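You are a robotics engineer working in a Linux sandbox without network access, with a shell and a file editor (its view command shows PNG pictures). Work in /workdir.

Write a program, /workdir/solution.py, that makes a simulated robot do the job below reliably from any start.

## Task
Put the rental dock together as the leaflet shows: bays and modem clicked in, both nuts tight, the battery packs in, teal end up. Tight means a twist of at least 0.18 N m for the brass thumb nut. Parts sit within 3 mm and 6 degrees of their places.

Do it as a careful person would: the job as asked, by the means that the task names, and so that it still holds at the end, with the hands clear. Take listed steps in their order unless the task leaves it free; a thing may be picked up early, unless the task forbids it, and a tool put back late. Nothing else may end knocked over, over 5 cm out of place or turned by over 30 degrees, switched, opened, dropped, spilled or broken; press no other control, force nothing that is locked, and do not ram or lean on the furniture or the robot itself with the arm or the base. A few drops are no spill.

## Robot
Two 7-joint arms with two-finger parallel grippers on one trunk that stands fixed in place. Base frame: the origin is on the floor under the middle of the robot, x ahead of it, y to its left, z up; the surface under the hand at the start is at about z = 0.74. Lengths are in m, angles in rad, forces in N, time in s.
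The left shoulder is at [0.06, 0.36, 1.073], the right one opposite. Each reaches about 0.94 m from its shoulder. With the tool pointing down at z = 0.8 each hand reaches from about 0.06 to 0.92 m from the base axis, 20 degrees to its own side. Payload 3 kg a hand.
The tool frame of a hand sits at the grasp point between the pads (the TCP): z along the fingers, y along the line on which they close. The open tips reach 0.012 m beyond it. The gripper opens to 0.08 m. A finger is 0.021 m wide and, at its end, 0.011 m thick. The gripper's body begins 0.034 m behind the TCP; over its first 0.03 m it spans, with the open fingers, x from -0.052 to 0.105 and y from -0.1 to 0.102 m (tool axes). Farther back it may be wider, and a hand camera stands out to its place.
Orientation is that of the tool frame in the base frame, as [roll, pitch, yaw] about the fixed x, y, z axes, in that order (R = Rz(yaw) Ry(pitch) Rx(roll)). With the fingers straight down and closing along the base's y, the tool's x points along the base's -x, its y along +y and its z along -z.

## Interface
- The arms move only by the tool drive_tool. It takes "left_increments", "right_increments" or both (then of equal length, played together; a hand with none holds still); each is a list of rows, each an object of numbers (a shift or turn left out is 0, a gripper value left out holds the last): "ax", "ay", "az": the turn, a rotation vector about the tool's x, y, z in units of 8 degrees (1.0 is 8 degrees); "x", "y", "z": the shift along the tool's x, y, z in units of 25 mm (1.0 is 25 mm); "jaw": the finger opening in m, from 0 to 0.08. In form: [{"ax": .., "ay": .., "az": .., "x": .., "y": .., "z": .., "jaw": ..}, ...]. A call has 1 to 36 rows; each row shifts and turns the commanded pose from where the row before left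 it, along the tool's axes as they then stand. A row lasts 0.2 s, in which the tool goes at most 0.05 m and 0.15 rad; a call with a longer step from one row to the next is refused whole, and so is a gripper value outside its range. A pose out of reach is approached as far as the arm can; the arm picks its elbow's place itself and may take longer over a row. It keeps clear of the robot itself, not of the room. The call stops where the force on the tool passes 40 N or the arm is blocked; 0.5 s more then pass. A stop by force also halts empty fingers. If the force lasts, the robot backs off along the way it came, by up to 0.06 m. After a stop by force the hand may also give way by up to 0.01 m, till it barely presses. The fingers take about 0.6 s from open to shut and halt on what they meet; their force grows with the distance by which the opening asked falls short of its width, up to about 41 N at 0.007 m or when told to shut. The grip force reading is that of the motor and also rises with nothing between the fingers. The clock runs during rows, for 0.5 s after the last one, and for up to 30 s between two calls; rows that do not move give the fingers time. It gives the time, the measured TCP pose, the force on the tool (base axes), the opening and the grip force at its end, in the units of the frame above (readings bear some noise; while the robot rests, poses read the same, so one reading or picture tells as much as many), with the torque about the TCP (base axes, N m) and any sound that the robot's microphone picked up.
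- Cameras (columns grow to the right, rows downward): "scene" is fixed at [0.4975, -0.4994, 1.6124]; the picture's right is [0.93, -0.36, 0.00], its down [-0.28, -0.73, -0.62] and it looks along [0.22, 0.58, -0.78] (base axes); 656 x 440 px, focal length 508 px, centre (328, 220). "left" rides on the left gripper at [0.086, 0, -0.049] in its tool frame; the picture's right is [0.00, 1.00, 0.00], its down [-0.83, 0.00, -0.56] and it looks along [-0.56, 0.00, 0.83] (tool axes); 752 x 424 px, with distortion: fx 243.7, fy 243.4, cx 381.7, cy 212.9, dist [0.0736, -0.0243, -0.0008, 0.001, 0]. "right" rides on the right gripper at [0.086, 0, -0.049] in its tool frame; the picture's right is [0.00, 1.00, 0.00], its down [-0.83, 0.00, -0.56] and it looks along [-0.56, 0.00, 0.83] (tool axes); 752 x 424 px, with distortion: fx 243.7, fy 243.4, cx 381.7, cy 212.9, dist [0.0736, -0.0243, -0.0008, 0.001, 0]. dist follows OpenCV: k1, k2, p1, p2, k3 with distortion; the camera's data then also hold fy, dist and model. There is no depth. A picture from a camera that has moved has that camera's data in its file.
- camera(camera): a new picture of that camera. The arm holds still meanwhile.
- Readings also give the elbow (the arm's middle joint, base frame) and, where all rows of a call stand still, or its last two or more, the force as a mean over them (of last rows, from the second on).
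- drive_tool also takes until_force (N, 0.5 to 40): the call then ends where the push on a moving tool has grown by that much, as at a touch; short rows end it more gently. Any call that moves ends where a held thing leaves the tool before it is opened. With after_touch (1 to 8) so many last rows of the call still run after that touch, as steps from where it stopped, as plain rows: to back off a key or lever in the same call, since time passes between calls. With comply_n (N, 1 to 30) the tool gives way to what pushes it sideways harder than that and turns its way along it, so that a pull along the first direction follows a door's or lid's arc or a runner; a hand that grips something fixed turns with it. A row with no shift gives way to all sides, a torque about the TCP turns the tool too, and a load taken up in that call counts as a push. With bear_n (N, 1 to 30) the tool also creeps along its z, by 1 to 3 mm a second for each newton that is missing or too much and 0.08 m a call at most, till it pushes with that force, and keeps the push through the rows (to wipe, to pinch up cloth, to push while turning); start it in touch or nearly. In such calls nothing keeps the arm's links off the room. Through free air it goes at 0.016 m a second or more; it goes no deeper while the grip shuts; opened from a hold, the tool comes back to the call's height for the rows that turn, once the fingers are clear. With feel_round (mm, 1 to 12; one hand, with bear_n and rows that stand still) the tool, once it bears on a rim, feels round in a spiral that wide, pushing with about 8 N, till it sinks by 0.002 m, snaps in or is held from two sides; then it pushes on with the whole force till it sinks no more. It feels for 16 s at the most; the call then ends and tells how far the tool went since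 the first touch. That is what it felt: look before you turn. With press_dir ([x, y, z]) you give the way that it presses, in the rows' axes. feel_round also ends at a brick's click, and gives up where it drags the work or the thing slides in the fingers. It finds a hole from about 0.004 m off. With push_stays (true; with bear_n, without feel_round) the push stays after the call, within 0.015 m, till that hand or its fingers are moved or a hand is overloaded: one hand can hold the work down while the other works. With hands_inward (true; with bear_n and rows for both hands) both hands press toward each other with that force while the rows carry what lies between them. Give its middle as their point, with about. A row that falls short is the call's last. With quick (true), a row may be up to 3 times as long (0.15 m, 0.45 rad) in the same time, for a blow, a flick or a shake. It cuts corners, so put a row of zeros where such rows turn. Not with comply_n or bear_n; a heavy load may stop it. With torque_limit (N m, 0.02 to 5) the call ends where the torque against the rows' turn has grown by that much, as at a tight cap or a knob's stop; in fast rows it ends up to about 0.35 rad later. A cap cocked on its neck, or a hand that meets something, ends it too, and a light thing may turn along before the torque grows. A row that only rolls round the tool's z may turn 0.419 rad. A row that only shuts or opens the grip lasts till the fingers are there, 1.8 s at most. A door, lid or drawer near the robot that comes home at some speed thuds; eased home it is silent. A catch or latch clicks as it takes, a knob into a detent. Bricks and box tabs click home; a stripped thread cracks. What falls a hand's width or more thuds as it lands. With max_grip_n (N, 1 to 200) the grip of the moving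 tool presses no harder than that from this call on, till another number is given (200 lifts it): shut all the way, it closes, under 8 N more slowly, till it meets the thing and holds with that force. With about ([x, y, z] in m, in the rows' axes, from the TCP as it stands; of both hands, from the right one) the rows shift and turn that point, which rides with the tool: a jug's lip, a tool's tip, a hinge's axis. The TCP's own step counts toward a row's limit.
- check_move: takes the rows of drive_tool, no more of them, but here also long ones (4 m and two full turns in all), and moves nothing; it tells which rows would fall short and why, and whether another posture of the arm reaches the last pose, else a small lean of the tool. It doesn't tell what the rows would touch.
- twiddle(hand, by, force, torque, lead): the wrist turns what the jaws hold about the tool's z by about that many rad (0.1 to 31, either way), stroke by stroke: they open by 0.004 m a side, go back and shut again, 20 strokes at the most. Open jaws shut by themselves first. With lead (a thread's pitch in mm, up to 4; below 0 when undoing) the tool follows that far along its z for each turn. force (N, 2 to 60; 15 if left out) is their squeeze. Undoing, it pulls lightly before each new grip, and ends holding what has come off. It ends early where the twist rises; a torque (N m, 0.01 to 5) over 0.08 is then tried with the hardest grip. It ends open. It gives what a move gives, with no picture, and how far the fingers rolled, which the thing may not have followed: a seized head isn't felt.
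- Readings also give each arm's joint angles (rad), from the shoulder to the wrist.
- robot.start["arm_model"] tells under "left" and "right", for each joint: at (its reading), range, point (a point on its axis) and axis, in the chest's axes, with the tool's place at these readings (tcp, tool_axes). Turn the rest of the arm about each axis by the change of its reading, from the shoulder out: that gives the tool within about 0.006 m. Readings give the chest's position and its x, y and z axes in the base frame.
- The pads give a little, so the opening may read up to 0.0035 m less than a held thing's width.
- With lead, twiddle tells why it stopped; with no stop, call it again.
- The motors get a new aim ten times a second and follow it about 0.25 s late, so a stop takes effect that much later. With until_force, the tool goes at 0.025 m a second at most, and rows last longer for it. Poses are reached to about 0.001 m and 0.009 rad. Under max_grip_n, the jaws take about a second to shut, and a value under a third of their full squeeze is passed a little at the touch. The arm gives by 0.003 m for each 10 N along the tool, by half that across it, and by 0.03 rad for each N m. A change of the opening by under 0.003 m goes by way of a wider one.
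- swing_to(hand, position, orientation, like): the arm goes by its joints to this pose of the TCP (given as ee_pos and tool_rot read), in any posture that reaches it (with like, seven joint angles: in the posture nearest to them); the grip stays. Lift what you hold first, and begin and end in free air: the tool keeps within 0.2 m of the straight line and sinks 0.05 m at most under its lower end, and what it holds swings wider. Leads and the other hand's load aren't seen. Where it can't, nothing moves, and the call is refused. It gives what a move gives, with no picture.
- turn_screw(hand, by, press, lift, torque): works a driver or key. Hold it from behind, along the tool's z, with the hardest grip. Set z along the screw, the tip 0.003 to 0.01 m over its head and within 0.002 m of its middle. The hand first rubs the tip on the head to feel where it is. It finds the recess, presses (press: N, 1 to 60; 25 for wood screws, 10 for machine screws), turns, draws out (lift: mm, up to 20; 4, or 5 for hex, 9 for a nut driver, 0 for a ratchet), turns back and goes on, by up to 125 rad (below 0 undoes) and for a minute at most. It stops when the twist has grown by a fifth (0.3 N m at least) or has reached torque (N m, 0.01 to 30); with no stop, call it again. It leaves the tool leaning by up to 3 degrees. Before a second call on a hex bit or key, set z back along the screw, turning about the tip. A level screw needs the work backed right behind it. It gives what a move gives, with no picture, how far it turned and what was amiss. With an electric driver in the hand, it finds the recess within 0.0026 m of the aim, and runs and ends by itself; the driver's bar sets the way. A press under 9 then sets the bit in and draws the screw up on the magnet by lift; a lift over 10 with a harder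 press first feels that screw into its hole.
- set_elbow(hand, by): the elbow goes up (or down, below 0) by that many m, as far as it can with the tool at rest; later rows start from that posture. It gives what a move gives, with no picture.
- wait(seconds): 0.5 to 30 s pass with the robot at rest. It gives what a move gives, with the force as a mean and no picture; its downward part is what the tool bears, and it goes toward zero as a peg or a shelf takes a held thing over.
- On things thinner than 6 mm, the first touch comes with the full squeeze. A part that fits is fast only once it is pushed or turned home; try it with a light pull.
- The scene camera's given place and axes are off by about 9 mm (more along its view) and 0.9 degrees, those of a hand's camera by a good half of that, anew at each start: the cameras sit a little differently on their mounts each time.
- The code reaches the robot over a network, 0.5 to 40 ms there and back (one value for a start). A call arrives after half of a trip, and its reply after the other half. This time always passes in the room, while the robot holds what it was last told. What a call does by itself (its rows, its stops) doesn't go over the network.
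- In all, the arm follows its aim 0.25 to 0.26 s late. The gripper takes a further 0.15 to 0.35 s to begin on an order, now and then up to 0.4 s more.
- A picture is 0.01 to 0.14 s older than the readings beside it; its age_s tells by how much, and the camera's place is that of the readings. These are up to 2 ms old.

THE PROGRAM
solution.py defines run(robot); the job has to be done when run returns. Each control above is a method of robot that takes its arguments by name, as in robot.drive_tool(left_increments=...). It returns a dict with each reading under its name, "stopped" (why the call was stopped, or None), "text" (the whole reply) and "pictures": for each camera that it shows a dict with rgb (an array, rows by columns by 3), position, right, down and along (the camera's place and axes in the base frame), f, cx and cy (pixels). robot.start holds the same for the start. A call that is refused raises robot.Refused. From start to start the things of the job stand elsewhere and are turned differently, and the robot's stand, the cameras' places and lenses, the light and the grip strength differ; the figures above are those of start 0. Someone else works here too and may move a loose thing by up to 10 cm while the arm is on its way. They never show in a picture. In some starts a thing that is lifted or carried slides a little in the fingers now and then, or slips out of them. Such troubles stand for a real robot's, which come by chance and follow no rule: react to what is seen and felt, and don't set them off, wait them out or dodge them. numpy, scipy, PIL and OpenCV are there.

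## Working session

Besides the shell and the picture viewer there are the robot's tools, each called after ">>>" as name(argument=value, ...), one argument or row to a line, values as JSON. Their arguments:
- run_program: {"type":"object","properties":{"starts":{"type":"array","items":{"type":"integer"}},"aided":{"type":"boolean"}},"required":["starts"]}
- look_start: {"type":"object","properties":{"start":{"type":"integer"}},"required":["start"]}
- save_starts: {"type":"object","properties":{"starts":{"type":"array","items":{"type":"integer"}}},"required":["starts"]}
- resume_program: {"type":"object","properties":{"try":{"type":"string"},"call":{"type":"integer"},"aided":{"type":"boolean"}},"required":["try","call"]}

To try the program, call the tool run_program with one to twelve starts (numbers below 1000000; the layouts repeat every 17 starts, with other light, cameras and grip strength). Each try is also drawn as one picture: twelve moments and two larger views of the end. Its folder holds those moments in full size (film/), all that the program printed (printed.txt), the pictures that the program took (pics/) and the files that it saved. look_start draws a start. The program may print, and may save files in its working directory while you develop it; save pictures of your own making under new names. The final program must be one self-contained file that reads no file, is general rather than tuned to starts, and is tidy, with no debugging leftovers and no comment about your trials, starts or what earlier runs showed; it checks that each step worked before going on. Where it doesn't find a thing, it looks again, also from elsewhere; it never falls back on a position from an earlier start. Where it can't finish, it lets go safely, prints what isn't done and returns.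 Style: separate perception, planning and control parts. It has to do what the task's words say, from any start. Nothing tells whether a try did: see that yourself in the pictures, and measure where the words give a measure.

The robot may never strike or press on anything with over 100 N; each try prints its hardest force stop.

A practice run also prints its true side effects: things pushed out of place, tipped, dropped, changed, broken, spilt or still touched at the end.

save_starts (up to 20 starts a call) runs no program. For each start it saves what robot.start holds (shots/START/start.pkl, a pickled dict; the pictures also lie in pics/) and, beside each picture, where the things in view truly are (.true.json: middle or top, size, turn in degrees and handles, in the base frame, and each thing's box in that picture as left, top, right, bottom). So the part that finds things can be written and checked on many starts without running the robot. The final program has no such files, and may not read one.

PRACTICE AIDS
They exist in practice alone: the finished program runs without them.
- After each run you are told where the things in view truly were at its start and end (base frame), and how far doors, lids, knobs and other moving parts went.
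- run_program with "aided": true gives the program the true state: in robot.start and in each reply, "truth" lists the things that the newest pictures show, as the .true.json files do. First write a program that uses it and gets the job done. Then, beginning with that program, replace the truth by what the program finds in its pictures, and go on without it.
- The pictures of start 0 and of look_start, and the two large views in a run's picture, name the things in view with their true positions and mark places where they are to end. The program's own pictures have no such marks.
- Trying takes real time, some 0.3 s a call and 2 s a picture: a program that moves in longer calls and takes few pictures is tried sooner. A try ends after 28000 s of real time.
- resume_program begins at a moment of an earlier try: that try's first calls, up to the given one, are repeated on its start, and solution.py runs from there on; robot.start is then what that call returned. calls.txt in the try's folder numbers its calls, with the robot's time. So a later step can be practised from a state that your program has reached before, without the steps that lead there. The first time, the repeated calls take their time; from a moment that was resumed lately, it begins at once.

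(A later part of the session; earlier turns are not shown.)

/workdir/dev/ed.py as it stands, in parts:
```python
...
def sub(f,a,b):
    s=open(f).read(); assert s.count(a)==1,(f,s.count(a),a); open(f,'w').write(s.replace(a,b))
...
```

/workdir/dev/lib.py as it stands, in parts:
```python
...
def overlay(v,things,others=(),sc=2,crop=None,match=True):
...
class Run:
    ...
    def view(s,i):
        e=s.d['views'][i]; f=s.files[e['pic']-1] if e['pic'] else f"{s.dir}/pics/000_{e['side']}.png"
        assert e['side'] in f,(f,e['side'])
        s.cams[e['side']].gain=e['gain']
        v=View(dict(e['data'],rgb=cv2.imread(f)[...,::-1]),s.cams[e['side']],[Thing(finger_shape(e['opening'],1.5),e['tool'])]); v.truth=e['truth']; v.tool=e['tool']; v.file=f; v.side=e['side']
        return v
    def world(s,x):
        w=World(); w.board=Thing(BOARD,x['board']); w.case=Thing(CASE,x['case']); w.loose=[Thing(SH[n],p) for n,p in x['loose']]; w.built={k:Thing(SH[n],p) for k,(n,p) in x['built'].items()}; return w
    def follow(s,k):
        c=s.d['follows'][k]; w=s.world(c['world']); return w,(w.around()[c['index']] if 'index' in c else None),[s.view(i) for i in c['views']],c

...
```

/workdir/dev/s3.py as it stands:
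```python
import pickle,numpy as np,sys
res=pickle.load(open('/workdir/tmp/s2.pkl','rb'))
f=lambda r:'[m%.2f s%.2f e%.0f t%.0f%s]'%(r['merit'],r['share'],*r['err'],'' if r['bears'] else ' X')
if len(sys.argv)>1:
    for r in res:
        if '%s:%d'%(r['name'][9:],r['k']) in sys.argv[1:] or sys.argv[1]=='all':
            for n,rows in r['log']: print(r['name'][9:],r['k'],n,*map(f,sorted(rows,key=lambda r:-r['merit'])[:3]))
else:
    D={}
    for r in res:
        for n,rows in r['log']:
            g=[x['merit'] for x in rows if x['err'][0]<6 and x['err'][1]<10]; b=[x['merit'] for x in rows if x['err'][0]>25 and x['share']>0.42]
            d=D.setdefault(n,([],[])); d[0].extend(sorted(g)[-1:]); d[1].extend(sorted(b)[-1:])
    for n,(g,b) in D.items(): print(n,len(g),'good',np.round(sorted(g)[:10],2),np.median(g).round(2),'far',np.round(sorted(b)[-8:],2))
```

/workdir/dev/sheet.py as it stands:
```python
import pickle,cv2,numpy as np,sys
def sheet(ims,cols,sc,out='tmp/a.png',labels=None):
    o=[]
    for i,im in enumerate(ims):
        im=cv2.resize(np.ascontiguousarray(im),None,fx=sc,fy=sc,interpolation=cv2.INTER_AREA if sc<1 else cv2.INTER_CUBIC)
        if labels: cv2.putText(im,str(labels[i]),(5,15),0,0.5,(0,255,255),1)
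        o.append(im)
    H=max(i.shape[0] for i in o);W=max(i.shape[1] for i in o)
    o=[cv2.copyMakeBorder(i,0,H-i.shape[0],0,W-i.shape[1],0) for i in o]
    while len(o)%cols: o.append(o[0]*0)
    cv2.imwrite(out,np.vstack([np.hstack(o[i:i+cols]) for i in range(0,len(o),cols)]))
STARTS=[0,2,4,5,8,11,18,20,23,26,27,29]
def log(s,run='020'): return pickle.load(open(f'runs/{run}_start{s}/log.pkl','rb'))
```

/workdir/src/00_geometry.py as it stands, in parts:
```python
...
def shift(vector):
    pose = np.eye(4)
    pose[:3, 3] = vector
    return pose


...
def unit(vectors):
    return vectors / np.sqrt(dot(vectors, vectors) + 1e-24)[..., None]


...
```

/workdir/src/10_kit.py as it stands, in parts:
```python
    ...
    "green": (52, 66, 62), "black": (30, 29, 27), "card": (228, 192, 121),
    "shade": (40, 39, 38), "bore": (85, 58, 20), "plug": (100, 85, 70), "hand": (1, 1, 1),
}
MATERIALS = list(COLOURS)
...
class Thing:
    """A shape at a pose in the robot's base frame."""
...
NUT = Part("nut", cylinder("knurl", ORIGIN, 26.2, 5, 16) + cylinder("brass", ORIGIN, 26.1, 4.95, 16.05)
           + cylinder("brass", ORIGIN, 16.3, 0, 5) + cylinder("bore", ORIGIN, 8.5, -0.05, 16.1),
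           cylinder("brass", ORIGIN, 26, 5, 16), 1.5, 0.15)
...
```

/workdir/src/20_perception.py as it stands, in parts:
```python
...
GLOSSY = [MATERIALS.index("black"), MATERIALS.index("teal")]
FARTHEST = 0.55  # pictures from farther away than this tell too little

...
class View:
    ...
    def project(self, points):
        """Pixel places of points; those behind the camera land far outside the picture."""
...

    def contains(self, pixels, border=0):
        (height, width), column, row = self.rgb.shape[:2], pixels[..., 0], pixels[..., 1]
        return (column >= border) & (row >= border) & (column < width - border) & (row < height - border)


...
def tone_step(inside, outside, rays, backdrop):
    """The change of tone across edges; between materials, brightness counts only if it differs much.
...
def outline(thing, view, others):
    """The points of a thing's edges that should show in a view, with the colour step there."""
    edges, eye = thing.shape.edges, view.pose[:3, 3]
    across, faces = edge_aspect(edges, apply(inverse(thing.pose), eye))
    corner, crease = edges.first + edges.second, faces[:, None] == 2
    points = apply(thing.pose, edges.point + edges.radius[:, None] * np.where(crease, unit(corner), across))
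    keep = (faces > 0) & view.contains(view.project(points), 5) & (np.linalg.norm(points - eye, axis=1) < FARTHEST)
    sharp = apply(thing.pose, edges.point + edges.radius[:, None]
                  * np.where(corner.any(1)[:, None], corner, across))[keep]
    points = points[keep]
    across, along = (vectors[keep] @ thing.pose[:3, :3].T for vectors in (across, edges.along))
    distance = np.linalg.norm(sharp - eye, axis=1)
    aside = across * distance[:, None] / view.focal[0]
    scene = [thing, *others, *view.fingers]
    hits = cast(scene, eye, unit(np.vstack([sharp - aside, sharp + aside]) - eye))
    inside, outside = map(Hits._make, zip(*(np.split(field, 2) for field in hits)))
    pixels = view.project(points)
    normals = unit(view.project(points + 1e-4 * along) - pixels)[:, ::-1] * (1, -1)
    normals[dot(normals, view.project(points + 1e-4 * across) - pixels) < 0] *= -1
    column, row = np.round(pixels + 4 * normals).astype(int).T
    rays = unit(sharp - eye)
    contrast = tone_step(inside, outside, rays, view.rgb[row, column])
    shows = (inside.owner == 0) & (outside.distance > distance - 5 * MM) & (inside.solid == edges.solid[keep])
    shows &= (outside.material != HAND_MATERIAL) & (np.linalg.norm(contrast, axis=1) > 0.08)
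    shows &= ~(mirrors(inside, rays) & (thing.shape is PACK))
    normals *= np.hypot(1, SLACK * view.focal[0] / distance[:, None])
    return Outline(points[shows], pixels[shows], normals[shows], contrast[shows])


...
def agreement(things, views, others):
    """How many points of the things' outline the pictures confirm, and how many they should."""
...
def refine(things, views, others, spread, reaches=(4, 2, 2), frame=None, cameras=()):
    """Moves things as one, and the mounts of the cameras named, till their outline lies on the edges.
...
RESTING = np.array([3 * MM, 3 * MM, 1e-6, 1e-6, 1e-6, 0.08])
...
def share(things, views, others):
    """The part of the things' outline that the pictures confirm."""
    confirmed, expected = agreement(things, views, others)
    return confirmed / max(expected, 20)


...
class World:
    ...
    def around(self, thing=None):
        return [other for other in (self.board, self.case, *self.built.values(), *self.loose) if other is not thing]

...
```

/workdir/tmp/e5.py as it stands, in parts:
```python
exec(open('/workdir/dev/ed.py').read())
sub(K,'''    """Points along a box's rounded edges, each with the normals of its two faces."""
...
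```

```bash
cd /workdir && cat dev/brief.py; for s in 68 69 74; do echo "#### $s"; grep -E "==|plan|INJECT|TROUBLE|drag|took|hunt|GAVE|cannot|^ +[0-9]+ +[0-9]+ +(modem|nut|sign|pack) " runs/032_start$s/dev.txt | awk '/== modem/{f=1} f' | grep -vE "== " | cut -c1-150 | head -90; done
```

```text
# brief.py RUN [from to] : condensed log
import sys,re
L=open(f'/workdir/runs/{sys.argv[1]}/dev.txt').read().splitlines()
a,b=(int(sys.argv[2]),int(sys.argv[3])) if len(sys.argv)>2 else (0,10**9); full=len(sys.argv)>2
for l in L:
    l=re.sub(' +',' ',l).strip()
    try: n=int(l.split()[0])
    except: print(l); continue
    if not a<=n<=b: continue
    if not full:
        if 'follow#' in l:
            sh=float(re.search(r' (\d\.\d\d)/',l)[1]); e=re.search(r'err\(([^)]*)\)',l); d=re.search(r' d \(([^)]*)\)',l)
            em=max(abs(float(x)) for x in e[1].split()) if e else 0; dm=max(abs(float(x)) for x in d[1].split())
            if sh>0.52 and em<2.6 and dm<4 and 'LOST' not in l: continue
        elif re.search(r'drive . (until|bear|torq)',l) and 'heard' not in l or 'heard: snap' in l or ' took ' in l or ' screw ' in l or ' spot ' in l or ' plan ' in l and 'direct' in l or ' == ' in l: continue
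        elif re.match(r'\d+ \d+ (case|cover|bay|nut|modem|pack|sign) \(',l):
            e=re.search(r'err\(([^)]*)\)',l)
            if e and max(abs(float(x)) for x in e[1].split())<2 and float(l.split(') ')[1].split()[0])>0.65 and 'tilt0.0' in l: continue
        l=re.sub(r'FEEL .*touch: (\[[^]]*\]).*',r'FEEL \1',l)
        if re.match(r'\d+ \d+ (hunt|inspect|calib|case \(|check )',l) or 'missing []' in l: continue
    print(l[:170])
#### 68
 193   279 plan left modem RELAY to (0.589 0.380 0.749) t0 from (0.555 -0.028 0.765) t0 w14 o22 lean 1.1/1.1 yaw -2.6/1.6 cost 0.25 24s
 205   308    took 0.0135 20.8
 225   339 plan left modem direct from (0.589 0.380 0.765) t0 w30 o38 lean 0.0/0.0 yaw -0.0/-3.1 cost 0.00 2s
 237   358    took 0.0294 20.8
 242   366 INJECT place modem (-86.7 20.9) h29
 245   370 TROUBLE in advance placed
 247   374 hunt (0.561 0.082 0.793)
 260   387        modem (0.561 0.082 0.765) 0.68 err(-0.7 0.1 1.5) y0 tilt0.0/0
 261   387 plan left modem RELAY to (0.589 0.220 0.749) t0 from (0.561 0.082 0.765) t0 w30 o38 lean 0.4/0.4 yaw 0.5/-1.6 cost 0.50 25s
 277   420    took 0.0292 21.0
 296   444 plan left modem direct from (0.589 0.220 0.765) t0 w30 o38 lean 0.0/0.0 yaw -1.6/-3.1 cost 0.00 1s
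 311   461    took 0.0294 20.8
 317   472 INJECT place modem (18.4 136.2) h38
 320   476 TROUBLE in advance placed
 322   480 hunt (0.673 0.189 0.800)
 336   496        modem (0.668 0.225 0.756) 0.84 err(-0.2 -0.1 1.0) y13 tilt90.0/90
 337   496 plan left modem RELAY to (0.589 0.380 0.749) t0 from (0.668 0.225 0.756) t90 w30 o38 lean 0.7/0.9 yaw 1.3/-1.6 cost 0.50 34s
 357   534    took 0.0291 21.1
 378   562 plan left modem direct from (0.589 0.380 0.765) t0 w30 o38 lean 0.0/0.0 yaw 1.6/-3.1 cost 0.00 1s
 396   588    took 0.0292 21.5
 403   603 INJECT place modem (39.2 -11.6) h44
 406   607 TROUBLE in advance placed
 408   611 hunt (0.690 0.051 0.808)
 422   628        modem (0.690 0.052 0.768) 0.78 err(-1.0 0.5 0.7) y-72 tilt90.0/90
 423   628 plan left modem RELAY to (0.592 0.205 0.756) t90 from (0.690 0.052 0.768) t90 w33 o41 lean 0.1/0.1 yaw -3.1/-1.6 cost 2.50 36s
 439   669    took 0.0295 20.6
 458   694 plan left modem RELAY to (0.589 0.380 0.749) t0 from (0.589 0.220 0.756) t90 w30 o38 lean 0.5/1.1 yaw -1.4/1.6 cost 0.50 25s
 473   720    took 0.0289 20.8
 493   747 plan left modem direct from (0.589 0.380 0.765) t0 w30 o38 lean 0.0/0.0 yaw -1.6/-3.1 cost 0.00 1s
 508   770    took 0.0293 21.1
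 531   800 plan left cover direct from (0.820 0.060 0.772) t0 w71 o79 lean 0.4/0.4 yaw -0.0/0.0 cost 0.00 4s
 544   823    took 0.0712 21.0
 562   848 plan left nut direct from (0.751 0.389 0.757) t0 w26 o34 lean 0.0/0.0 yaw -2.9/0.0 cost 0.00 4s
 575   871    took 0.0235 21.0
 581   882 INJECT place nut 1 (10.6 131.5) h49
 584   886 TROUBLE in advance placed
 586   890 hunt (0.660 0.192 0.805)
 599   905        nut (0.659 0.193 0.757) 0.48 err(-0.5 0.1 1.1) y0 tilt0.0/0
 600   905 plan left nut direct from (0.879 0.210 0.757) t0 w26 o34 lean 0.3/0.3 yaw -0.1/-3.1 cost 0.00 6s
 615   928    took 0.0243 20.9
 634   955 plan left nut direct from (0.659 0.193 0.757) t0 w26 o34 lean 0.5/0.5 yaw 1.4/0.9 cost 0.15 1s
 647   977    took 0.0235 21.0
 670  1006 plan right sign direct from (0.814 -0.200 0.804) t0 w56 o64 lean 0.0/0.0 yaw 0.0/-0.0 cost 0.00 8s
 684  1026    took 0.0554 20.9
 691  1038 INJECT place sign (89.3 -132.0) h13
 694  1042 TROUBLE in advance placed
 696  1045 hunt (0.746 -0.094 0.811)
 709  1059        sign (0.749 -0.122 0.751) 0.99 err(-0.8 0.4 1.6) y11 tilt90.0/90
 709  1059 plan NONE
 721  1076    drag right (8.7 5.0 0.0) lean 0.0
 724  1088 hunt (0.750 -0.122 0.751)
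 739  1108        sign (0.750 -0.121 0.751) 0.98 err(-1.0 0.6 1.6) y11 tilt90.0/90
 739  1108 plan NONE
 753  1129    drag right (8.7 5.0 0.0) lean 0.0
 756  1140 hunt (0.750 -0.121 0.751)
 770  1156        sign (0.751 -0.121 0.751) 0.97 err(-0.7 0.2 1.6) y28 tilt90.0/90
 770  1156 plan NONE
 781  1174    drag right (8.7 5.0 0.0) lean 0.3
 784  1186 hunt (0.751 -0.121 0.751)
 798  1205        sign (0.756 -0.117 0.751) 0.98 err(-0.2 0.4 1.6) y17 tilt90.0/90
 799  1205 plan right sign RELAY to (0.598 0.427 0.751) t90 from (0.756 -0.117 0.751) t90 w56 o64 lean 0.4/0.4 yaw 1.8/1.0 cost 1.50 12s
 815  1234    took 0.055 21.1
 834  1260 plan right sign direct from (0.569 0.380 0.751) t90 w56 o64 lean 0.8/0.8 yaw 4.2/-0.0 cost 1.50 4s
 848  1284    took 0.055 21.5
 874  1322 plan right pack direct from (0.624 -0.120 0.809) t0 w62 o70 lean 0.1/0.1 yaw 1.6/1.6 cost 0.00 2s
 887  1341    took 0.0619 21.0
 913  1376 plan right pack direct from (0.624 -0.175 0.809) t0 w15 o23 lean 0.0/0.0 yaw 3.1/3.1 cost 0.10 2s
 928  1397    took 0.0146 21.4
 952  1430 plan right pack direct from (0.624 -0.230 0.809) t0 w62 o70 lean 0.1/0.1 yaw 1.6/1.6 cost 0.00 2s
 969  1452    took 0.0615 21.3
 975  1462 INJECT place pack 3 (-100.9 32.6) h5
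 978  1466 TROUBLE in advance placed
 980  1469 hunt (0.549 0.066 0.810)
 995  1488        pack (0.541 0.032 0.757) 0.72 err(-0.1 0.8 1.5) y87 tilt90.0/90
 995  1488 plan NONE
1006  1511    drag left (-30.0 -52.0 0.0) lean 0.0
1010  1532 hunt (0.541 0.032 0.757)
1023  1547 plan NONE
1029  1562 TROUBLE in approach the pack has moved
1031  1566 hunt (0.534 0.025 0.768)
1044  1579 plan NONE
1057  1604    drag left (-60.0 0.0 0.0) lean 0.0
1059  1613 hunt (0.538 0.028 0.758)
1072  1628 plan NONE
1078  1642 TROUBLE in approach the pack has moved
1080  1647 hunt (0.533 0.028 0.760)
1095  1662 plan left pack RELAY to (0.608 0.215 0.760) t89 from (0.538 0.028 0.755) t89 w74 o80 lean 0.0/0.0 yaw 0.3/-2.0 cost 3.00 27s
1109  1696 TROUBLE in take the fingers did not close well on the pack
1111  1700 hunt (0.538 0.028 0.757)
1125  1715 plan NONE
#### 69
 233   316 plan left modem direct from (0.818 0.245 0.764) t0 w30 o38 lean 0.0/0.0 yaw 1.2/-3.1 cost 0.00 2s
 246   336    took 0.0293 25.0
 252   350 INJECT place modem (-84.1 28.3) h37
 255   354 TROUBLE in advance placed
 257   357 hunt (0.566 -0.012 0.801)
 273   377        modem (0.565 -0.014 0.764) 0.62 err(0.1 -1.0 1.1) y-1 tilt0.0/0
 274   377 plan right modem RELAY to (0.570 0.139 0.749) t0 from (0.565 -0.014 0.764) t0 w31 o39 lean 0.0/0.0 yaw 0.0/2.4 cost 2.25 78s
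 287   425    took 0.0303 24.9
 291   431 TROUBLE in lower the modem slipped out of the fingers
 293   435 hunt (0.568 0.057 0.830) (0.568 0.057 0.830)
 309   455        modem (0.525 -0.032 0.756) 0.84 err(-0.1 -0.2 0.6) y4 tilt90.0/90
 310   455 plan left modem RELAY to (0.639 0.208 0.756) t90 from (0.525 -0.032 0.756) t90 w30 o38 lean 0.6/0.6 yaw -2.4/-2.4 cost 1.20 35s
 324   485    took 0.0289 24.4
 343   507 plan left modem RELAY to (0.570 0.279 0.749) t0 from (0.650 0.219 0.756) t90 w30 o38 lean 0.8/0.8 yaw 0.8/-1.6 cost 0.50 27s
 359   540    took 0.0291 25.4
 379   566 plan left modem direct from (0.570 0.279 0.764) t0 w30 o38 lean 0.0/0.0 yaw -1.6/-0.0 cost 0.00 1s
 393   583    took 0.0292 25.1
 399   595 INJECT place modem (-20.7 135.2) h47
 402   599 TROUBLE in advance placed
 404   603 hunt (0.623 0.090 0.810)
 418   618        modem (0.612 0.110 0.756) 0.74 err(0.1 -1.1 0.6) y37 tilt90.0/90
 419   618 plan left modem RELAY to (0.639 0.208 0.756) t90 from (0.612 0.110 0.756) t90 w30 o38 lean 0.2/0.2 yaw -1.3/0.8 cost 0.15 26s
 432   646    took 0.029 24.6
 455   674 plan left modem RELAY to (0.570 0.279 0.749) t0 from (0.650 0.219 0.756) t90 w30 o38 lean 0.8/0.8 yaw 0.8/-1.6 cost 0.50 21s
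 467   698    took 0.0293 25.0
 485   722 plan left modem direct from (0.570 0.279 0.764) t0 w30 o38 lean 0.0/0.0 yaw -1.6/-0.0 cost 0.00 2s
 500   741    took 0.0291 24.6
 506   753 INJECT place modem (41.6 1.7) h32
 509   757 TROUBLE in advance placed
 511   761 hunt (0.697 -0.036 0.796)
 528   783        modem (0.698 -0.070 0.775) 0.64 err(-0.6 -0.8 0.4) y-6 tilt90.0/90
 529   783 plan right modem RELAY to (0.584 0.125 0.764) t90 from (0.698 -0.070 0.775) t90 w33 o41 lean 0.0/0.0 yaw 3.1/-0.8 cost 2.75 48s
 545   829    took 0.0308 24.8
 569   870 plan left modem RELAY to (0.570 0.279 0.749) t0 from (0.590 0.139 0.764) t90 w14 o22 lean 0.8/0.8 yaw 1.2/0.8 cost 0.10 26s
 584   888    took 0.0132 24.8
 603   912 plan left modem direct from (0.570 0.279 0.764) t0 w30 o38 lean 0.0/0.0 yaw -0.8/-3.1 cost 0.00 1s
 616   931    took 0.029 25.1
 642   970 plan right cover direct from (0.800 -0.127 0.771) t5 w71 o79 lean 0.1/0.0 yaw 0.0/3.1 cost 0.00 11s
 655   988    took 0.0711 24.9
 678  1027 plan left nut direct from (0.714 0.111 0.757) t0 w26 o34 lean 0.1/0.1 yaw -2.0/-0.0 cost 0.00 10s
 693  1046    took 0.025 25.4
 699  1057 INJECT place nut 1 (3.8 130.5) h50
 702  1061 TROUBLE in advance placed
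 704  1065 hunt (0.654 0.091 0.806)
 782  1176 plan left nut direct from (0.851 0.149 0.757) t0 w26 o34 lean 0.2/0.2 yaw -0.3/-0.0 cost 0.00 18s
 795  1197    took 0.0247 25.5
 819  1246 hunt
 850  1278        nut (0.654 0.094 0.757) 0.42 err(0.2 -0.4 0.7) y0 tilt0.0/0
 851  1278 plan left nut direct from (0.654 0.094 0.757) t0 w26 o34 lean 0.5/0.5 yaw -1.5/-0.8 cost 0.75 9s
 865  1305    took 0.0232 25.8
 887  1333 plan right sign direct from (0.815 -0.301 0.803) t0 w56 o64 lean 0.0/0.0 yaw 3.1/3.1 cost 0.00 8s
 901  1352    took 0.0554 25.4
 908  1365 INJECT place sign (89.6 -127.7) h4
 911  1369 TROUBLE in advance placed
 913  1372 hunt (0.745 -0.187 0.802)
 928  1389        sign (0.741 -0.212 0.750) 0.93 err(0.4 -1.1 1.2) y25 tilt90.0/90
 928  1389 plan NONE
 941  1406    drag right (30.3 17.5 0.0) lean 0.0
 944  1422 hunt (0.741 -0.212 0.750)
 959  1442        sign (0.760 -0.202 0.750) 0.90 err(-0.2 -0.6 1.2) y-50 tilt90.0/90
 959  1442 plan NONE
 970  1462    drag right (10.0 0.0 0.0) lean 0.0
 973  1472 hunt (0.759 -0.201 0.750)
 986  1487        sign (0.763 -0.201 0.750) 0.92 err(-0.3 -1.1 1.2) y-21 tilt90.0/90
 986  1487 plan NONE
 999  1505    drag right (10.0 0.0 0.0) lean 0.0
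1002  1516 hunt (0.763 -0.201 0.750)
1015  1533 plan NONE
1025  1548    drag right (10.0 0.0 0.0) lean 0.0
1028  1559 hunt (0.763 -0.201 0.750)
1044  1580 plan right sign RELAY to (0.609 0.120 0.750) t90 from (0.771 -0.200 0.750) t90 w56 o64 lean 0.0/0.0 yaw 1.5/-0.8 cost 1.00 8s
1061  1606    took 0.0551 25.1
1080  1630 plan right sign direct from (0.570 0.159 0.750) t90 w56 o64 lean 0.8/0.8 yaw 2.4/0.0 cost 1.50 3s
1098  1659    took 0.0552 25.2
1119  1721 plan right sign direct from (0.704 -0.033 0.855) t1 w56 o64 lean 0.0/0.0 yaw 0.0/0.0 cost 0.00 2s
1133  1738    took 0.0552 25.3
1156  1766 plan right pack direct from (0.625 -0.221 0.808) t0 w62 o70 lean 0.1/0.1 yaw 1.6/1.6 cost 0.00 3s
1171  1786    took 0.0618 24.9
1194  1817 plan right pack direct from (0.625 -0.276 0.808) t0 w15 o23 lean 0.0/0.0 yaw -0.0/0.0 cost 0.10 2s
1208  1836    took 0.0148 24.6
1231  1868 plan right pack direct from (0.625 -0.331 0.808) t0 w62 o70 lean 0.1/0.1 yaw 1.6/1.6 cost 0.00 3s
1247  1889    took 0.062 24.8
1254  1901 INJECT place pack 3 (-103.9 36.2) h5
1257  1905 TROUBLE in advance placed
1259  1908 hunt (0.550 -0.025 0.810)
1273  1924 plan NONE
1289  1953    drag left (0.0 -60.0 0.0) lean 0.3
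1291  1961 hunt (0.547 -0.057 0.758)
1307  1982 plan NONE
1322  2010    drag left (0.0 -60.0 0.0) lean 0.3
#### 74
 194   267 plan left modem direct from (0.581 0.217 0.764) t0 w30 o38 lean 0.0/0.0 yaw -3.2/-0.0 cost 0.00 2s
 207   287    took 0.029 21.8
 213   299 INJECT place modem (-86.4 13.5) h31
 216   303 TROUBLE in advance placed
 218   307 hunt (0.562 -0.026 0.794)
 236   329        modem (0.561 -0.027 0.764) 0.76 err(-0.5 0.4 1.1) y0 tilt0.0/0
 237   329 plan right modem RELAY to (0.569 0.100 0.749) t0 from (0.561 -0.027 0.764) t0 w32 o40 lean 0.0/0.0 yaw 0.0/1.6 cost 2.25 78s
 251   377    took 0.0303 21.8
 270   399 plan right modem direct from (0.569 0.100 0.764) t0 w30 o38 lean 0.0/0.0 yaw 2.3/3.1 cost 0.00 1s
 285   416    took 0.029 22.3
 288   419 cannot place
 307   444 plan right cover direct from (0.835 -0.021 0.772) t0 w71 o79 lean 0.1/0.1 yaw 0.4/3.1 cost 0.00 5s
 322   467    took 0.0708 22.2
 345   505 plan left nut direct from (0.654 0.296 0.757) t0 w26 o34 lean 0.0/0.0 yaw -1.8/-0.0 cost 0.00 18s
 357   521    took 0.0235 22.0
 363   531 INJECT place nut 1 (8.8 130.2) h49
 366   534 TROUBLE in advance placed
 368   538 hunt (0.658 0.090 0.805)
 382   554        nut (0.658 0.090 0.757) 0.61 err(-0.1 0.4 0.7) y0 tilt0.0/0
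 383   554 plan left nut direct from (0.852 0.157 0.757) t0 w26 o34 lean 0.2/0.2 yaw -0.3/-3.1 cost 0.00 5s
 399   576    took 0.0252 22.0
 422   621 plan left nut direct from (0.658 0.090 0.757) t0 w26 o34 lean 0.4/0.4 yaw 1.5/-4.0 cost 0.50 3s
 439   648    took 0.0252 22.0
 463   690 plan right sign direct from (0.814 -0.300 0.804) t0 w56 o64 lean 0.0/0.0 yaw 0.0/0.0 cost 0.00 20s
 479   710    took 0.0554 21.8
 485   723 INJECT place sign (85.5 -134.1) h5
 488   727 TROUBLE in advance placed
 490   730 hunt (0.732 -0.197 0.804)
 504   746        sign (0.733 -0.223 0.750) 0.98 err(-0.8 -0.0 1.2) y-22 tilt90.0/90
 504   746 plan NONE
 514   763    drag right (52.0 30.0 0.0) lean 0.2
 518   784 hunt (0.733 -0.223 0.750)
 535   807        sign (0.772 -0.199 0.750) 0.94 err(-1.3 -0.0 1.2) y-72 tilt90.0/90
 536   807 plan right sign RELAY to (0.628 0.101 0.750) t90 from (0.772 -0.199 0.750) t90 w56 o64 lean 0.0/0.0 yaw 1.4/-0.8 cost 1.40 9s
 552   832    took 0.0549 21.5
 575   860 plan right sign direct from (0.589 0.140 0.750) t90 w56 o64 lean 0.8/0.8 yaw 2.4/0.0 cost 1.50 4s
 592   888    took 0.0546 22.0
 616   921 plan right pack direct from (0.624 -0.220 0.808) t0 w62 o70 lean 0.2/0.2 yaw 1.6/1.6 cost 0.00 4s
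 632   943    took 0.0615 22.3
 655   973 plan right pack direct from (0.624 -0.275 0.808) t0 w15 o23 lean 0.0/0.0 yaw 0.0/0.0 cost 0.10 2s
 668   992    took 0.0148 21.8
 690  1024 plan right pack direct from (0.624 -0.330 0.808) t0 w62 o70 lean 0.1/0.1 yaw 1.6/1.6 cost 0.00 2s
 704  1043    took 0.0618 21.4
 711  1054 INJECT place pack 3 (-105.1 37.1) h20
 714  1058 TROUBLE in advance placed
 716  1061 hunt (0.544 -0.033 0.826)
 729  1076        pack (0.546 -0.073 0.754) 0.75 err(-1.1 0.9 -0.8) y-87 tilt88.0/90
 729  1076 plan NONE
 729  1076 TROUBLE in drag_free no hand can get at a pack
 729  1076 hunt (0.546 -0.073 0.754)
 742  1100        pack (0.546 -0.073 0.755) 0.74 err(-0.9 1.0 -0.3) y-87 tilt87.7/90
 742  1100 plan NONE
 742  1100 TROUBLE in drag_free no hand can get at a pack
 742  1100 hunt (0.546 -0.073 0.755)
 756  1126        pack (0.546 -0.073 0.755) 0.77 err(-0.8 1.1 -0.4) y-88 tilt87.8/90
 756  1126 plan NONE
 768  1151    drag left (0.0 -60.0 0.0) lean 0.0
 772  1173 hunt (0.547 -0.073 0.755)
 787  1193        pack (0.543 -0.122 0.754) 0.78 err(-1.6 0.8 -1.0) y-87 tilt87.6/90
 787  1193 plan NONE
 802  1219    drag left (0.0 -10.0 0.0) lean 0.0
 805  1230 hunt (0.544 -0.122 0.755)
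 821  1250        pack (0.544 -0.122 0.756) 0.63 err(-0.9 0.6 1.1) y-89 tilt90.0/90
 821  1250 plan NONE
 837  1274    drag left (0.0 -10.0 0.0) lean 0.0
 840  1285 hunt (0.544 -0.122 0.756)
 857  1306        pack (0.544 -0.123 0.756) 0.63 err(-1.3 0.5 1.1) y-88 tilt90.0/90
 857  1306 plan NONE
 871  1329    drag left (0.0 -10.0 0.0) lean 0.0
 874  1340 hunt (0.544 -0.122 0.756)
 890  1360        pack (0.544 -0.123 0.755) 0.76 err(-1.1 0.9 -0.3) y-88 tilt87.6/90
 891  1360 plan right pack RELAY to (0.529 0.096 0.758) t88 from (0.544 -0.123 0.755) t88 w75 o80 lean 0.1/0.1 yaw 0.7/3.1 cost 3.00 22s
 904  1388 TROUBLE in take the fingers did not close well on the pack
 906  1393 hunt (0.544 -0.123 0.755)
 920  1409        pack (0.530 -0.098 0.755) 0.73 err(-0.2 0.7 -0.3) y84 tilt87.9/90
 921  1409 plan right pack RELAY to (0.628 0.149 0.757) t88 from (0.530 -0.098 0.755) t88 w73 o77 lean 0.5/0.5 yaw 0.9/-0.7 cost 3.00 21s
 936  1443 TROUBLE in take the fingers did not close well on the pack
 938  1448 hunt (0.530 -0.098 0.755)
1014  1547 plan NONE
1014  1547 TROUBLE in drag_free no hand can get at a pack
1014  1547 hunt
1074  1635 plan NONE
1074  1635 TROUBLE in drag_free no hand can get at a pack
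1074  1635 hunt
1137  1721 plan NONE
1137  1721 TROUBLE in drag_free no hand can get at a pack
1137  1721 hunt
1200  1808 plan NONE
1200  1808 TROUBLE in drag_free no hand can get at a pack
1200  1808 hunt
```

```bash
cd /workdir && python dev/brief.py 032_start68 709 790 | grep -vE "follow|stock|==" | cut -c1-170; python dev/brief.py 032_start68 1000 1012;  python dev/brief.py 032_start69 1098 1160 | grep -v "case held"| cut -c1-150;  python dev/brief.py 032_start69 704 860 | grep -E "stock|nut \(" | cut -c1-150
```

```text
709 1059 case (0.649 0.060 0.783) 0.79 err(-0.6 0.1 0.5) y0 tilt0.0/0
709 1059 sign (0.749 -0.122 0.751) 0.99 err(-0.8 0.4 1.6) y11 tilt90.0/90
709 1059 plan NONE
721 1076 drag right (8.7 5.0 0.0) lean 0.0
722 1076 drive r until=2.5 (0.7510 -0.1299 0.7629) F (-0.5 -0.4 -0.3) T0.02 w 0.0002 row 31: touch
723 1083 drive r until=5 (0.7602 -0.1248 0.7629) F (-0.3 -0.1 0.0) T-0.03 w 0.0002
724 1088 hunt (0.750 -0.122 0.751)
739 1108 case (0.650 0.060 0.783) 0.89 err(-0.5 0.1 0.5) y0 tilt0.0/0
739 1108 sign (0.750 -0.121 0.751) 0.98 err(-1.0 0.6 1.6) y11 tilt90.0/90
739 1108 plan NONE
753 1129 drag right (8.7 5.0 0.0) lean 0.0
754 1129 drive r until=2.5 (0.7516 -0.1282 0.7630) F (-0.7 0.2 0.3) T-0.05 w 0.0 row 31: touch
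755 1136 drive r until=5 (0.7604 -0.1240 0.7633) F (-0.2 0.2 0.4) T0.00 w 0.0
756 1140 hunt (0.750 -0.121 0.751)
770 1156 case (0.649 0.060 0.783) 0.76 err(-0.6 0.1 0.5) y0 tilt0.0/0
770 1156 sign (0.751 -0.121 0.751) 0.97 err(-0.7 0.2 1.6) y28 tilt90.0/90
770 1156 plan NONE
781 1174 drag right (8.7 5.0 0.0) lean 0.3
782 1174 drive r until=2.5 (0.7543 -0.1216 0.7651) F (-0.1 0.2 0.7) T-0.04 w 0.0001 row 33: touch
783 1181 drive r until=5 (0.7627 -0.1158 0.7648) F (-0.4 -1.4 2.2) T-0.01 w 0.0001
784 1186 hunt (0.751 -0.121 0.751)
File "solution.py", line 2125, in run
try: _run(_Robot(robot))
~~~~^^^^^^^^^^^^^^^
File "solution.py", line 2024, in run
stage()
~~~~~^^
File "solution.py", line 2008, in work
self.carry_out(step)
~~~~~~~~~~~~~~^^^^^^
File "solution.py", line 2156, in _c
try: _co(j,step)
~~~^^^^^^^^
File "solution.py", line 1979, in carry_out
self.hunt()
~~~~~~~~~^^
File "solution.py", line 2063, in f
c=before(self,*a,**k) if before else None
~~~~~~^^^^^^^^^^^^^
File "solution.py", line 2106, in _hb
if j.hunts>=_MOST: raise RuntimeError('too many hunts')
^^^^^^^^^^^^^^^^^^^^^^^^^^^^^^^^^^^^
RuntimeError: too many hunts

1001 1504 follow#164 pack ok 0.61/197 d (-0.0 -0.5 -0.0) (-0.0 -0.1 -0.0) err(-0.2 0.3 1.5) y87 tilt90.0/90
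1004 1508 follow#165 pack ok 0.71/417 d (-0.2 0.6 -0.0) (-0.0 0.3 -0.0) err(-0.3 0.9 1.5) y87 tilt90.0/90
1006 1511 drag left (-30.0 -52.0 0.0) lean 0.0
1007 1511 drive l until=2.5 (0.5392 0.0151 0.7749) F (0.5 -0.2 0.2) T0.01 w 0.0 row 30: touch
1008 1517 drive l until=5 (0.5216 -0.0160 0.7754) F (-0.1 -0.2 -0.1) T0.00 w 0.0
1009 1525 drive l until=5 (0.5080 -0.0387 0.7753) F (-0.3 0.0 1.0) T-0.03 w 0.0
1010 1532 hunt (0.541 0.032 0.757)
File "solution.py", line 2125, in run
try: _run(_Robot(robot))
~~~~^^^^^^^^^^^^^^^
File "solution.py", line 2024, in run
stage()
~~~~~^^
File "solution.py", line 2008, in work
self.carry_out(step)
~~~~~~~~~~~~~~^^^^^^
File "solution.py", line 2156, in _c
try: _co(j,step)
~~~^^^^^^^^
File "solution.py", line 1979, in carry_out
self.hunt()
~~~~~~~~~^^
File "solution.py", line 2063, in f
c=before(self,*a,**k) if before else None
~~~~~~^^^^^^^^^^^^^
File "solution.py", line 2106, in _hb
if j.hunts>=_MOST: raise RuntimeError('too many hunts')
^^^^^^^^^^^^^^^^^^^^^^^^^^^^^^^^^^^^
RuntimeError: too many hunts

1098 1659 took 0.0552 25.2
1101 1663 follow#159 sign held ok 1.00/117 d (-0.5 -0.5 -0.6) (-0.0 0.4 0.0) err(-0.6 -0.9 0.5) y-76 tilt90.1/90
1105 1671 follow#160 sign held ok 0.98/168 d (-0.3 -1.8 0.3) (-0.0 0.2 -0.0) err(0.0 -0.7 0.8) y0 tilt0.2/1
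1105 1671 follow#161 case ok 0.86/133 d (-0.6 -0.9 -0.0) (-0.0 -0.0 -0.2) err(-0.7 -1.0 0.2) y0 tilt0.0/0
1108 1673 follow#162 sign held ok 1.00/168 d (-0.0 -0.2 0.2) (-0.0 -0.2 -0.0) err(-0.1 -1.1 0.5) y0 tilt0.3/0
1108 1673 follow#163 case ok 0.88/335 d (-0.2 0.7 -0.0) (0.0 0.0 0.1) err(-0.9 -0.3 0.2) y0 tilt0.0/0
1110 1674 drive r until=4 (0.6877 -0.0319 0.9069) F (-0.2 -0.3 0.8) T0.01 w 0.0547 row 23: touch
1111 1679 FEEL ["right joints allow a turn about the tool's z of: [2.269, -5.585]", 'the right tool went since the first touch: [0.0014, 0.0, -0.0007]
1111 1679 drive r bear_=8 feel_=4 (0.6896 -0.0321 0.9059) F (0.6 -0.4 6.1) T-0.07 w 0.0547
1112 1696 FEEL ["right joints allow a turn about the tool's z of: [2.443, -5.585]", 'the right tool went since the first touch: [0.0007, -0.0003, -0.0
1112 1696 drive r bear_=8 feel_=4 (0.6901 -0.0327 0.9053) F (0.1 0.5 7.8) T-0.11 w 0.0547
1113 1713 drive r torqu=0.12 (0.6902 -0.0328 0.9052) F (0.4 -0.1 0.0) T-0.13 w 0.0547 row 10: the torque grew by the amount asked
1118 1721 follow#164 case ok 0.73/107 d (-0.6 0.0 -0.0) (0.0 0.0 0.9) err(-1.5 -1.3 0.2) y1 tilt0.0/0
1118 1721 follow#165 sign held ok 0.98/175 d (-0.7 0.2 0.1) (-0.5 -0.5 0.1) err(1.2 -1.1 0.0) y-0 tilt1.0/2
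1118 1721 inspect (3.1 -0.1 0.1) tilt 1.0
1118 1721 == sign state 33 real 4007
1119 1721 plan right sign direct from (0.704 -0.033 0.855) t1 w56 o64 lean 0.0/0.0 yaw 0.0/0.0 cost 0.00 2s
1124 1727 follow#166 sign ok 0.96/118 d (-0.9 -0.3 -0.7) (0.3 2.5 0.1) err(0.3 -1.4 -0.7) y-0 tilt1.5/2
1128 1732 follow#167 sign ok 0.95/231 d (-0.1 0.2 1.4) (-0.0 -0.7 -0.0) err(0.2 -1.2 0.7) y-0 tilt0.7/2
1131 1734 drive r until=4 (0.7045 -0.0333 0.9078) F (-0.7 0.6 0.1) T-0.04 w 0.0642
1133 1738 took 0.0552 25.3
1137 1743 follow#168 sign held ok 0.85/124 d (0.2 -0.5 -0.1) (0.0 -0.0 -0.0) err(0.0 -0.8 0.5) y0 tilt1.1/2
1141 1745 follow#169 sign held ok 0.84/126 d (0.1 0.0 0.1) (0.0 -0.0 -0.0) err(-0.2 -1.5 0.6) y-0 tilt0.2/1
1141 1745 follow#170 case ok 0.77/1049 d (1.4 0.4 0.0) (-0.0 -0.0 -1.0) err(-0.1 -0.9 0.2) y0 tilt0.0/0
1144 1748 follow#171 sign held ok 0.83/148 d (-0.3 -0.0 -0.2) (0.0 0.1 -0.0) err(-0.1 -1.7 0.0) y0 tilt0.4/1
1144 1748 follow#172 case ok 0.81/976 d (-0.0 0.0 -0.0) (0.0 0.0 0.0) err(-0.2 -0.9 0.2) y0 tilt0.0/0
1149 1752 drive r until=4 (0.7031 -0.0331 0.9081) F (0.7 -0.1 0.1) T0.00 w 0.0552 row 26: touch
1150 1757 drive r torqu=0.12 (0.7029 -0.0334 0.9081) F (-0.7 0.4 -0.1) T-0.18 w 0.0552 row 15: the torque grew by the amount asked
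1155 1766 follow#173 case ok 0.82/1024 d (-0.1 0.0 0.0) (0.0 0.0 0.0) err(-0.3 -0.8 0.2) y0 tilt0.0/0
1155 1766 follow#174 sign held ok 0.99/111 d (2.2 0.6 0.2) (-0.0 2.2 -0.8) err(0.5 -1.4 0.1) y1 tilt2.1/3
1155 1766 inspect (2.2 -0.1 0.2) tilt 2.1
1155 1766 == sign state 34 real 4128
1155 1766 == pack 1 state 35 real 4128
1156 1766 plan right pack direct from (0.625 -0.221 0.808) t0 w62 o70 lean 0.1/0.1 yaw 1.6/1.6 cost 0.00 3s
File "solution.py", line 2125, in run
try: _run(_Robot(robot))
~~~~^^^^^^^^^^^^^^^
File "solution.py", line 2024, in run
stage()
~~~~~^^
File "solution.py", line 2008, in work
self.carry_out(step)
~~~~~~~~~~~~~~^^^^^^
File "solution.py", line 2156, in _c
try: _co(j,step)
~~~^^^^^^^^
File "solution.py", line 1979, in carry_out
self.hunt()
~~~~~~~~~^^
File "solution.py", line 2063, in f
c=before(self,*a,**k) if before else None
~~~~~~^^^^^^^^^^^^^
File "solution.py", line 2106, in _hb
if j.hunts>=_MOST: raise RuntimeError('too many hunts')
^^^^^^^^^^^^^^^^^^^^^^^^^^^^^^^^^^^^
RuntimeError: too many hunts

718 1080 stock#106 3 views 4s missing ['nut']
750 1116 stock#108 10 views 10s missing ['nut']
779 1161 stock#110 16 views 10s missing ['nut']
850 1278 stock#121 7 views 7s missing []
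850 1278 nut (0.654 0.094 0.757) 0.42 err(0.2 -0.4 0.7) y0 tilt0.0/0
```

```bash
cd /workdir && export OMP_NUM_THREADS=1 OPENBLAS_NUM_THREADS=1; cat dev/see.py; grep -E "stock#" runs/032_start68/dev.txt | sed -n 5,6p; python dev/s2.py 032_start69:106 032_start69:108 032_start69:110; python dev/s3.py all
```

```text
# see.py RUN:k:part ... : crops of a stock-taking's views round the true place of the unknown part
exec(open('dev/falls.py').read().replace("__name__=='__main__'","False"))
sc=float(os.environ.get('SC',2)); W,H=map(int,os.environ.get('WH','400,340').split(',')); ims=[];lab=[]; N=int(os.environ.get('N',3))
for a in sys.argv[1:]:
    name,k,part=a.split(':'); R=Run(name if '_' in name else '029_start'+name); k=int(k); w,out=unknown(R,k); x=[x for n,x in out if n==part][int(os.environ.get("I",-1))]
    V=nearest_views(R.follow(k)[2],np.array(x['centre']),0,N)
    for v in (V*N)[:N]:
        im=cv2.resize((255*(np.clip(v.rgb,0,255)/255)**0.8).astype(np.uint8)[...,::-1],None,fx=sc,fy=sc,interpolation=cv2.INTER_CUBIC)
        c=v.project(np.array(x['centre']))*sc; ims.append(cv2.getRectSubPix(im,(W,H),(round(c[0])+.5,round(c[1])+.5))[::-1,::-1]); lab.append(a)
sheet(ims,1600//W//N*N,1,labels=lab)
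 599   905 stock#91 3 views 3s missing []
 709  1059 stock#114 3 views 4s missing []
3
69 106 3v 3s  [] left [('nut', 0, 3)]
69 108 10v 7s  [] left [('nut', 0, 6)]
69 110 16v 6s  [] left [('nut', 0, 6)]
mean time 5.453717788060506
69 106 nut [m0.69 s0.36 e1 t0] [m0.62 s0.36 e6 t148] [m0.60 s0.29 e2 t180]
69 108 nut [m0.52 s0.32 e1 t0] [m0.52 s0.33 e1 t0] [m0.51 s0.32 e1 t0]
69 110 nut [m0.54 s0.42 e1 t0] [m0.50 s0.31 e1 t0] [m0.50 s0.31 e1 t0]
```

```bash
cd /workdir && export OMP_NUM_THREADS=1 OPENBLAS_NUM_THREADS=1; cat > tmp/t.py <<'E'
exec(open('dev/lib.py').read())
R=Run('032_start69'); w,_,V,c=R.follow(106); x=min([x for v in V for x in v.truth if 'nut' in x['name']],key=lambda x:abs(x['centre'][0]-0.654))
t=Thing(NUT,shift(x['centre'])@shift(-NUT.middle)); refine([t],V,w.around(),RESTING); print(t.middle-x['centre'])
ims=[]
for v in V:
    c=v.project(t.middle)*6; im=cv2.resize((255*(np.clip(v.rgb,0,255)/255)**0.8).astype(np.uint8)[...,::-1],None,fx=6,fy=6,interpolation=cv2.INTER_CUBIC)
    ims.append(cv2.getRectSubPix(im,(360,300),(round(c[0])+.5,round(c[1])+.5))[::-1,::-1]); print(agreement([t],[v],w.around()))
for v in V: ims.append(overlay(v,[t],w.around(),6,(360,300)))
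sheet(ims,3,1)
E
python tmp/t.py
```

```text
[ 0. -0.  0.]
(np.int64(0), 71)
(np.int64(12), 80)
(np.int64(72), 80)
```

View /workdir/tmp/a.png

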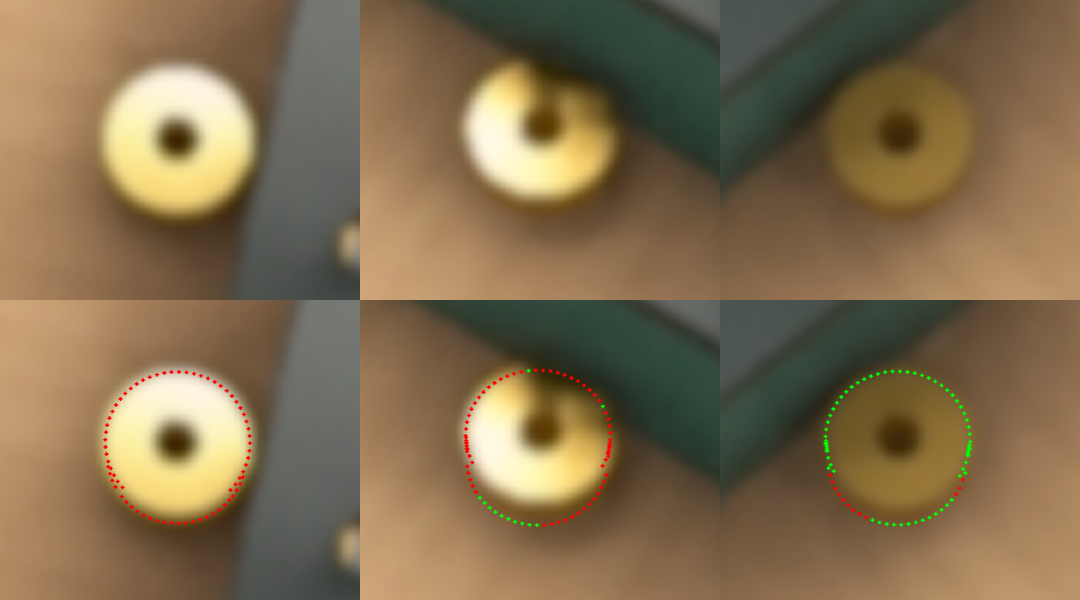

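```bash
cd /workdir && export OMP_NUM_THREADS=1 OPENBLAS_NUM_THREADS=1; cat > dev/n2.py <<'E'
# redo all nut follows with the present source: share and error
exec(open('dev/lib.py').read())
rows=[]
for name in sorted(os.path.basename(d) for d in glob.glob('runs/0[23]?_*') if glob.glob(d+'/pics/*.png')):
    R=Run(name)
    for k,c in enumerate(R.d['follows']):
        if 'stock' in c or R.world(c['world']).around()[c['index']].shape is not NUT: continue
        w,t,V,c=R.follow(k); T=[x for x in V[-1].truth if 'nut' in x['name']]
        if not T: continue
        x=min(T,key=lambda x:np.linalg.norm(t.middle-x['centre']))
        if np.linalg.norm(t.middle-x['centre'])>0.008: continue
        ok=w.follow(t,V,c['spread'],c['frame']); rows.append((share([t],V,w.around(t)),np.linalg.norm((t.middle-x['centre'])[:2])*1e3,ok,c['frame'] is not None,name[9:],k))
a=np.array([r[:4] for r in rows],float); print(len(a),'lost',(a[:,2]==0).sum(),'share',np.percentile(a[:,0],[1,3,10,25,50]),'err',np.percentile(a[:,1],[50,90,97,100]))
print(['%s:%d %.2f e%.1f %s'%(r[4],r[5],r[0],r[1],'h'*r[3]) for r in sorted(rows)[:8]]); print(['%s:%d %.2f e%.1f %s'%(r[4],r[5],r[0],r[1],'h'*r[3]) for r in sorted(rows,key=lambda r:-r[1])[:5]])
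E
python dev/n2.py; python - <<'E'
exec(open('dev/ed.py').read())
sub(P,'''    column, row = np.round(pixels + 4 * normals).astype(int).T
    rays = unit(sharp - eye)
    contrast = tone_step(inside, outside, rays, view.rgb[row, column])
''','''    rays = unit(sharp - eye)
    contrast = tone_step(inside, outside, rays, view.colour_at(pixels + 4 * normals))
    contrast[np.isin(inside.material, BRASS) & (view.colour_at(pixels - 2 * normals)[:, 1] > GLARE)] = (-0.4, 0, 0)
''')
sub(P,'''    def contains(self, pixels''','''    def colour_at(self, pixels):
        column, row = np.round(pixels).astype(int).T
        return self.rgb[row, column]

    def contains(self, pixels''')
sub(P,'''FARTHEST = 0.55''','''BRASS, GLARE = [MATERIALS.index("brass"), MATERIALS.index("knurl")], 175  # with more green, brass mirrors a lamp
FARTHEST = 0.55''')
E
python dev/n2.py; sed -i 's/"bore": (85, 58, 20)/"bore": (58, 36, 12)/' src/10_kit.py; python dev/n2.py
```

```text
227 lost 9 share [0.21 0.33 0.57 0.81 0.92] err [0.89 2.24 3.24 5.52]
['57:99 0.02 e1.5 h', '57:109 0.07 e1.8 h', '62:108 0.19 e0.9 ', '62:75 0.26 e1.6 ', '66:72 0.29 e0.8 ', '61:107 0.31 e0.5 ', '61:106 0.31 e0.6 ', '60:95 0.33 e1.0 ']
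['62:70 0.49 e5.5 ', '57:103 0.66 e5.0 ', '62:123 0.88 e4.1 h', '62:125 0.80 e4.0 h', '57:112 0.71 e3.5 ']
227 lost 1 share [0.5  0.56 0.69 0.85 0.93] err [0.89 2.26 3.26 5.86]
['57:99 0.04 e1.5 h', '62:75 0.47 e3.1 ', '61:127 0.50 e1.6 h', '62:70 0.51 e5.4 ', '57:117 0.54 e1.3 h', '57:104 0.54 e2.3 h', '57:94 0.55 e2.7 h', '57:89 0.56 e2.7 h']
['57:103 0.67 e5.9 ', '62:70 0.51 e5.4 ', '57:109 0.62 e4.4 h', '62:123 0.86 e4.1 h', '62:125 0.79 e3.8 h']
227 lost 3 share [0.3  0.48 0.65 0.81 0.92] err [0.88 2.22 2.93 6.83]
['57:99 0.11 e1.5 h', '57:104 0.11 e2.1 h', '61:127 0.25 e1.3 h', '62:75 0.45 e2.9 ', '62:70 0.46 e6.8 ', '57:109 0.46 e1.8 h', '57:98 0.48 e1.8 ', '57:89 0.48 e2.7 h']
['62:70 0.46 e6.8 ', '62:123 0.88 e4.1 h', '62:125 0.82 e3.8 h', '62:128 0.98 e3.3 h', '67:96 0.89 e3.3 h']
```

```bash
cd /workdir && export OMP_NUM_THREADS=1 OPENBLAS_NUM_THREADS=1; sed -i 's/"bore": (58, 36, 12)/"bore": (85, 58, 20)/' src/10_kit.py; cat > tmp/t.py <<'E'
exec(open('dev/lib.py').read())
a=[];b=[]
for n,k in (('029_start57',99),('029_start57',104),('029_start61',127),('029_start57',103)):
    R=Run(n); w,t,V,c=R.follow(k); w.follow(t,V,c['spread'],c['frame']); v=V[-1]
    c=v.project(t.middle)*4; im=cv2.resize((255*(np.clip(v.rgb,0,255)/255)**0.8).astype(np.uint8)[...,::-1],None,fx=4,fy=4,interpolation=cv2.INTER_CUBIC)
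    a.append(cv2.getRectSubPix(im,(380,300),(round(c[0])+.5,round(c[1])+.5))[::-1,::-1]); b.append(overlay(v,[t],w.around(t),4,(380,300)))
sheet(a+b,4,1)
E
python tmp/t.py
```

```text
(no output)
```

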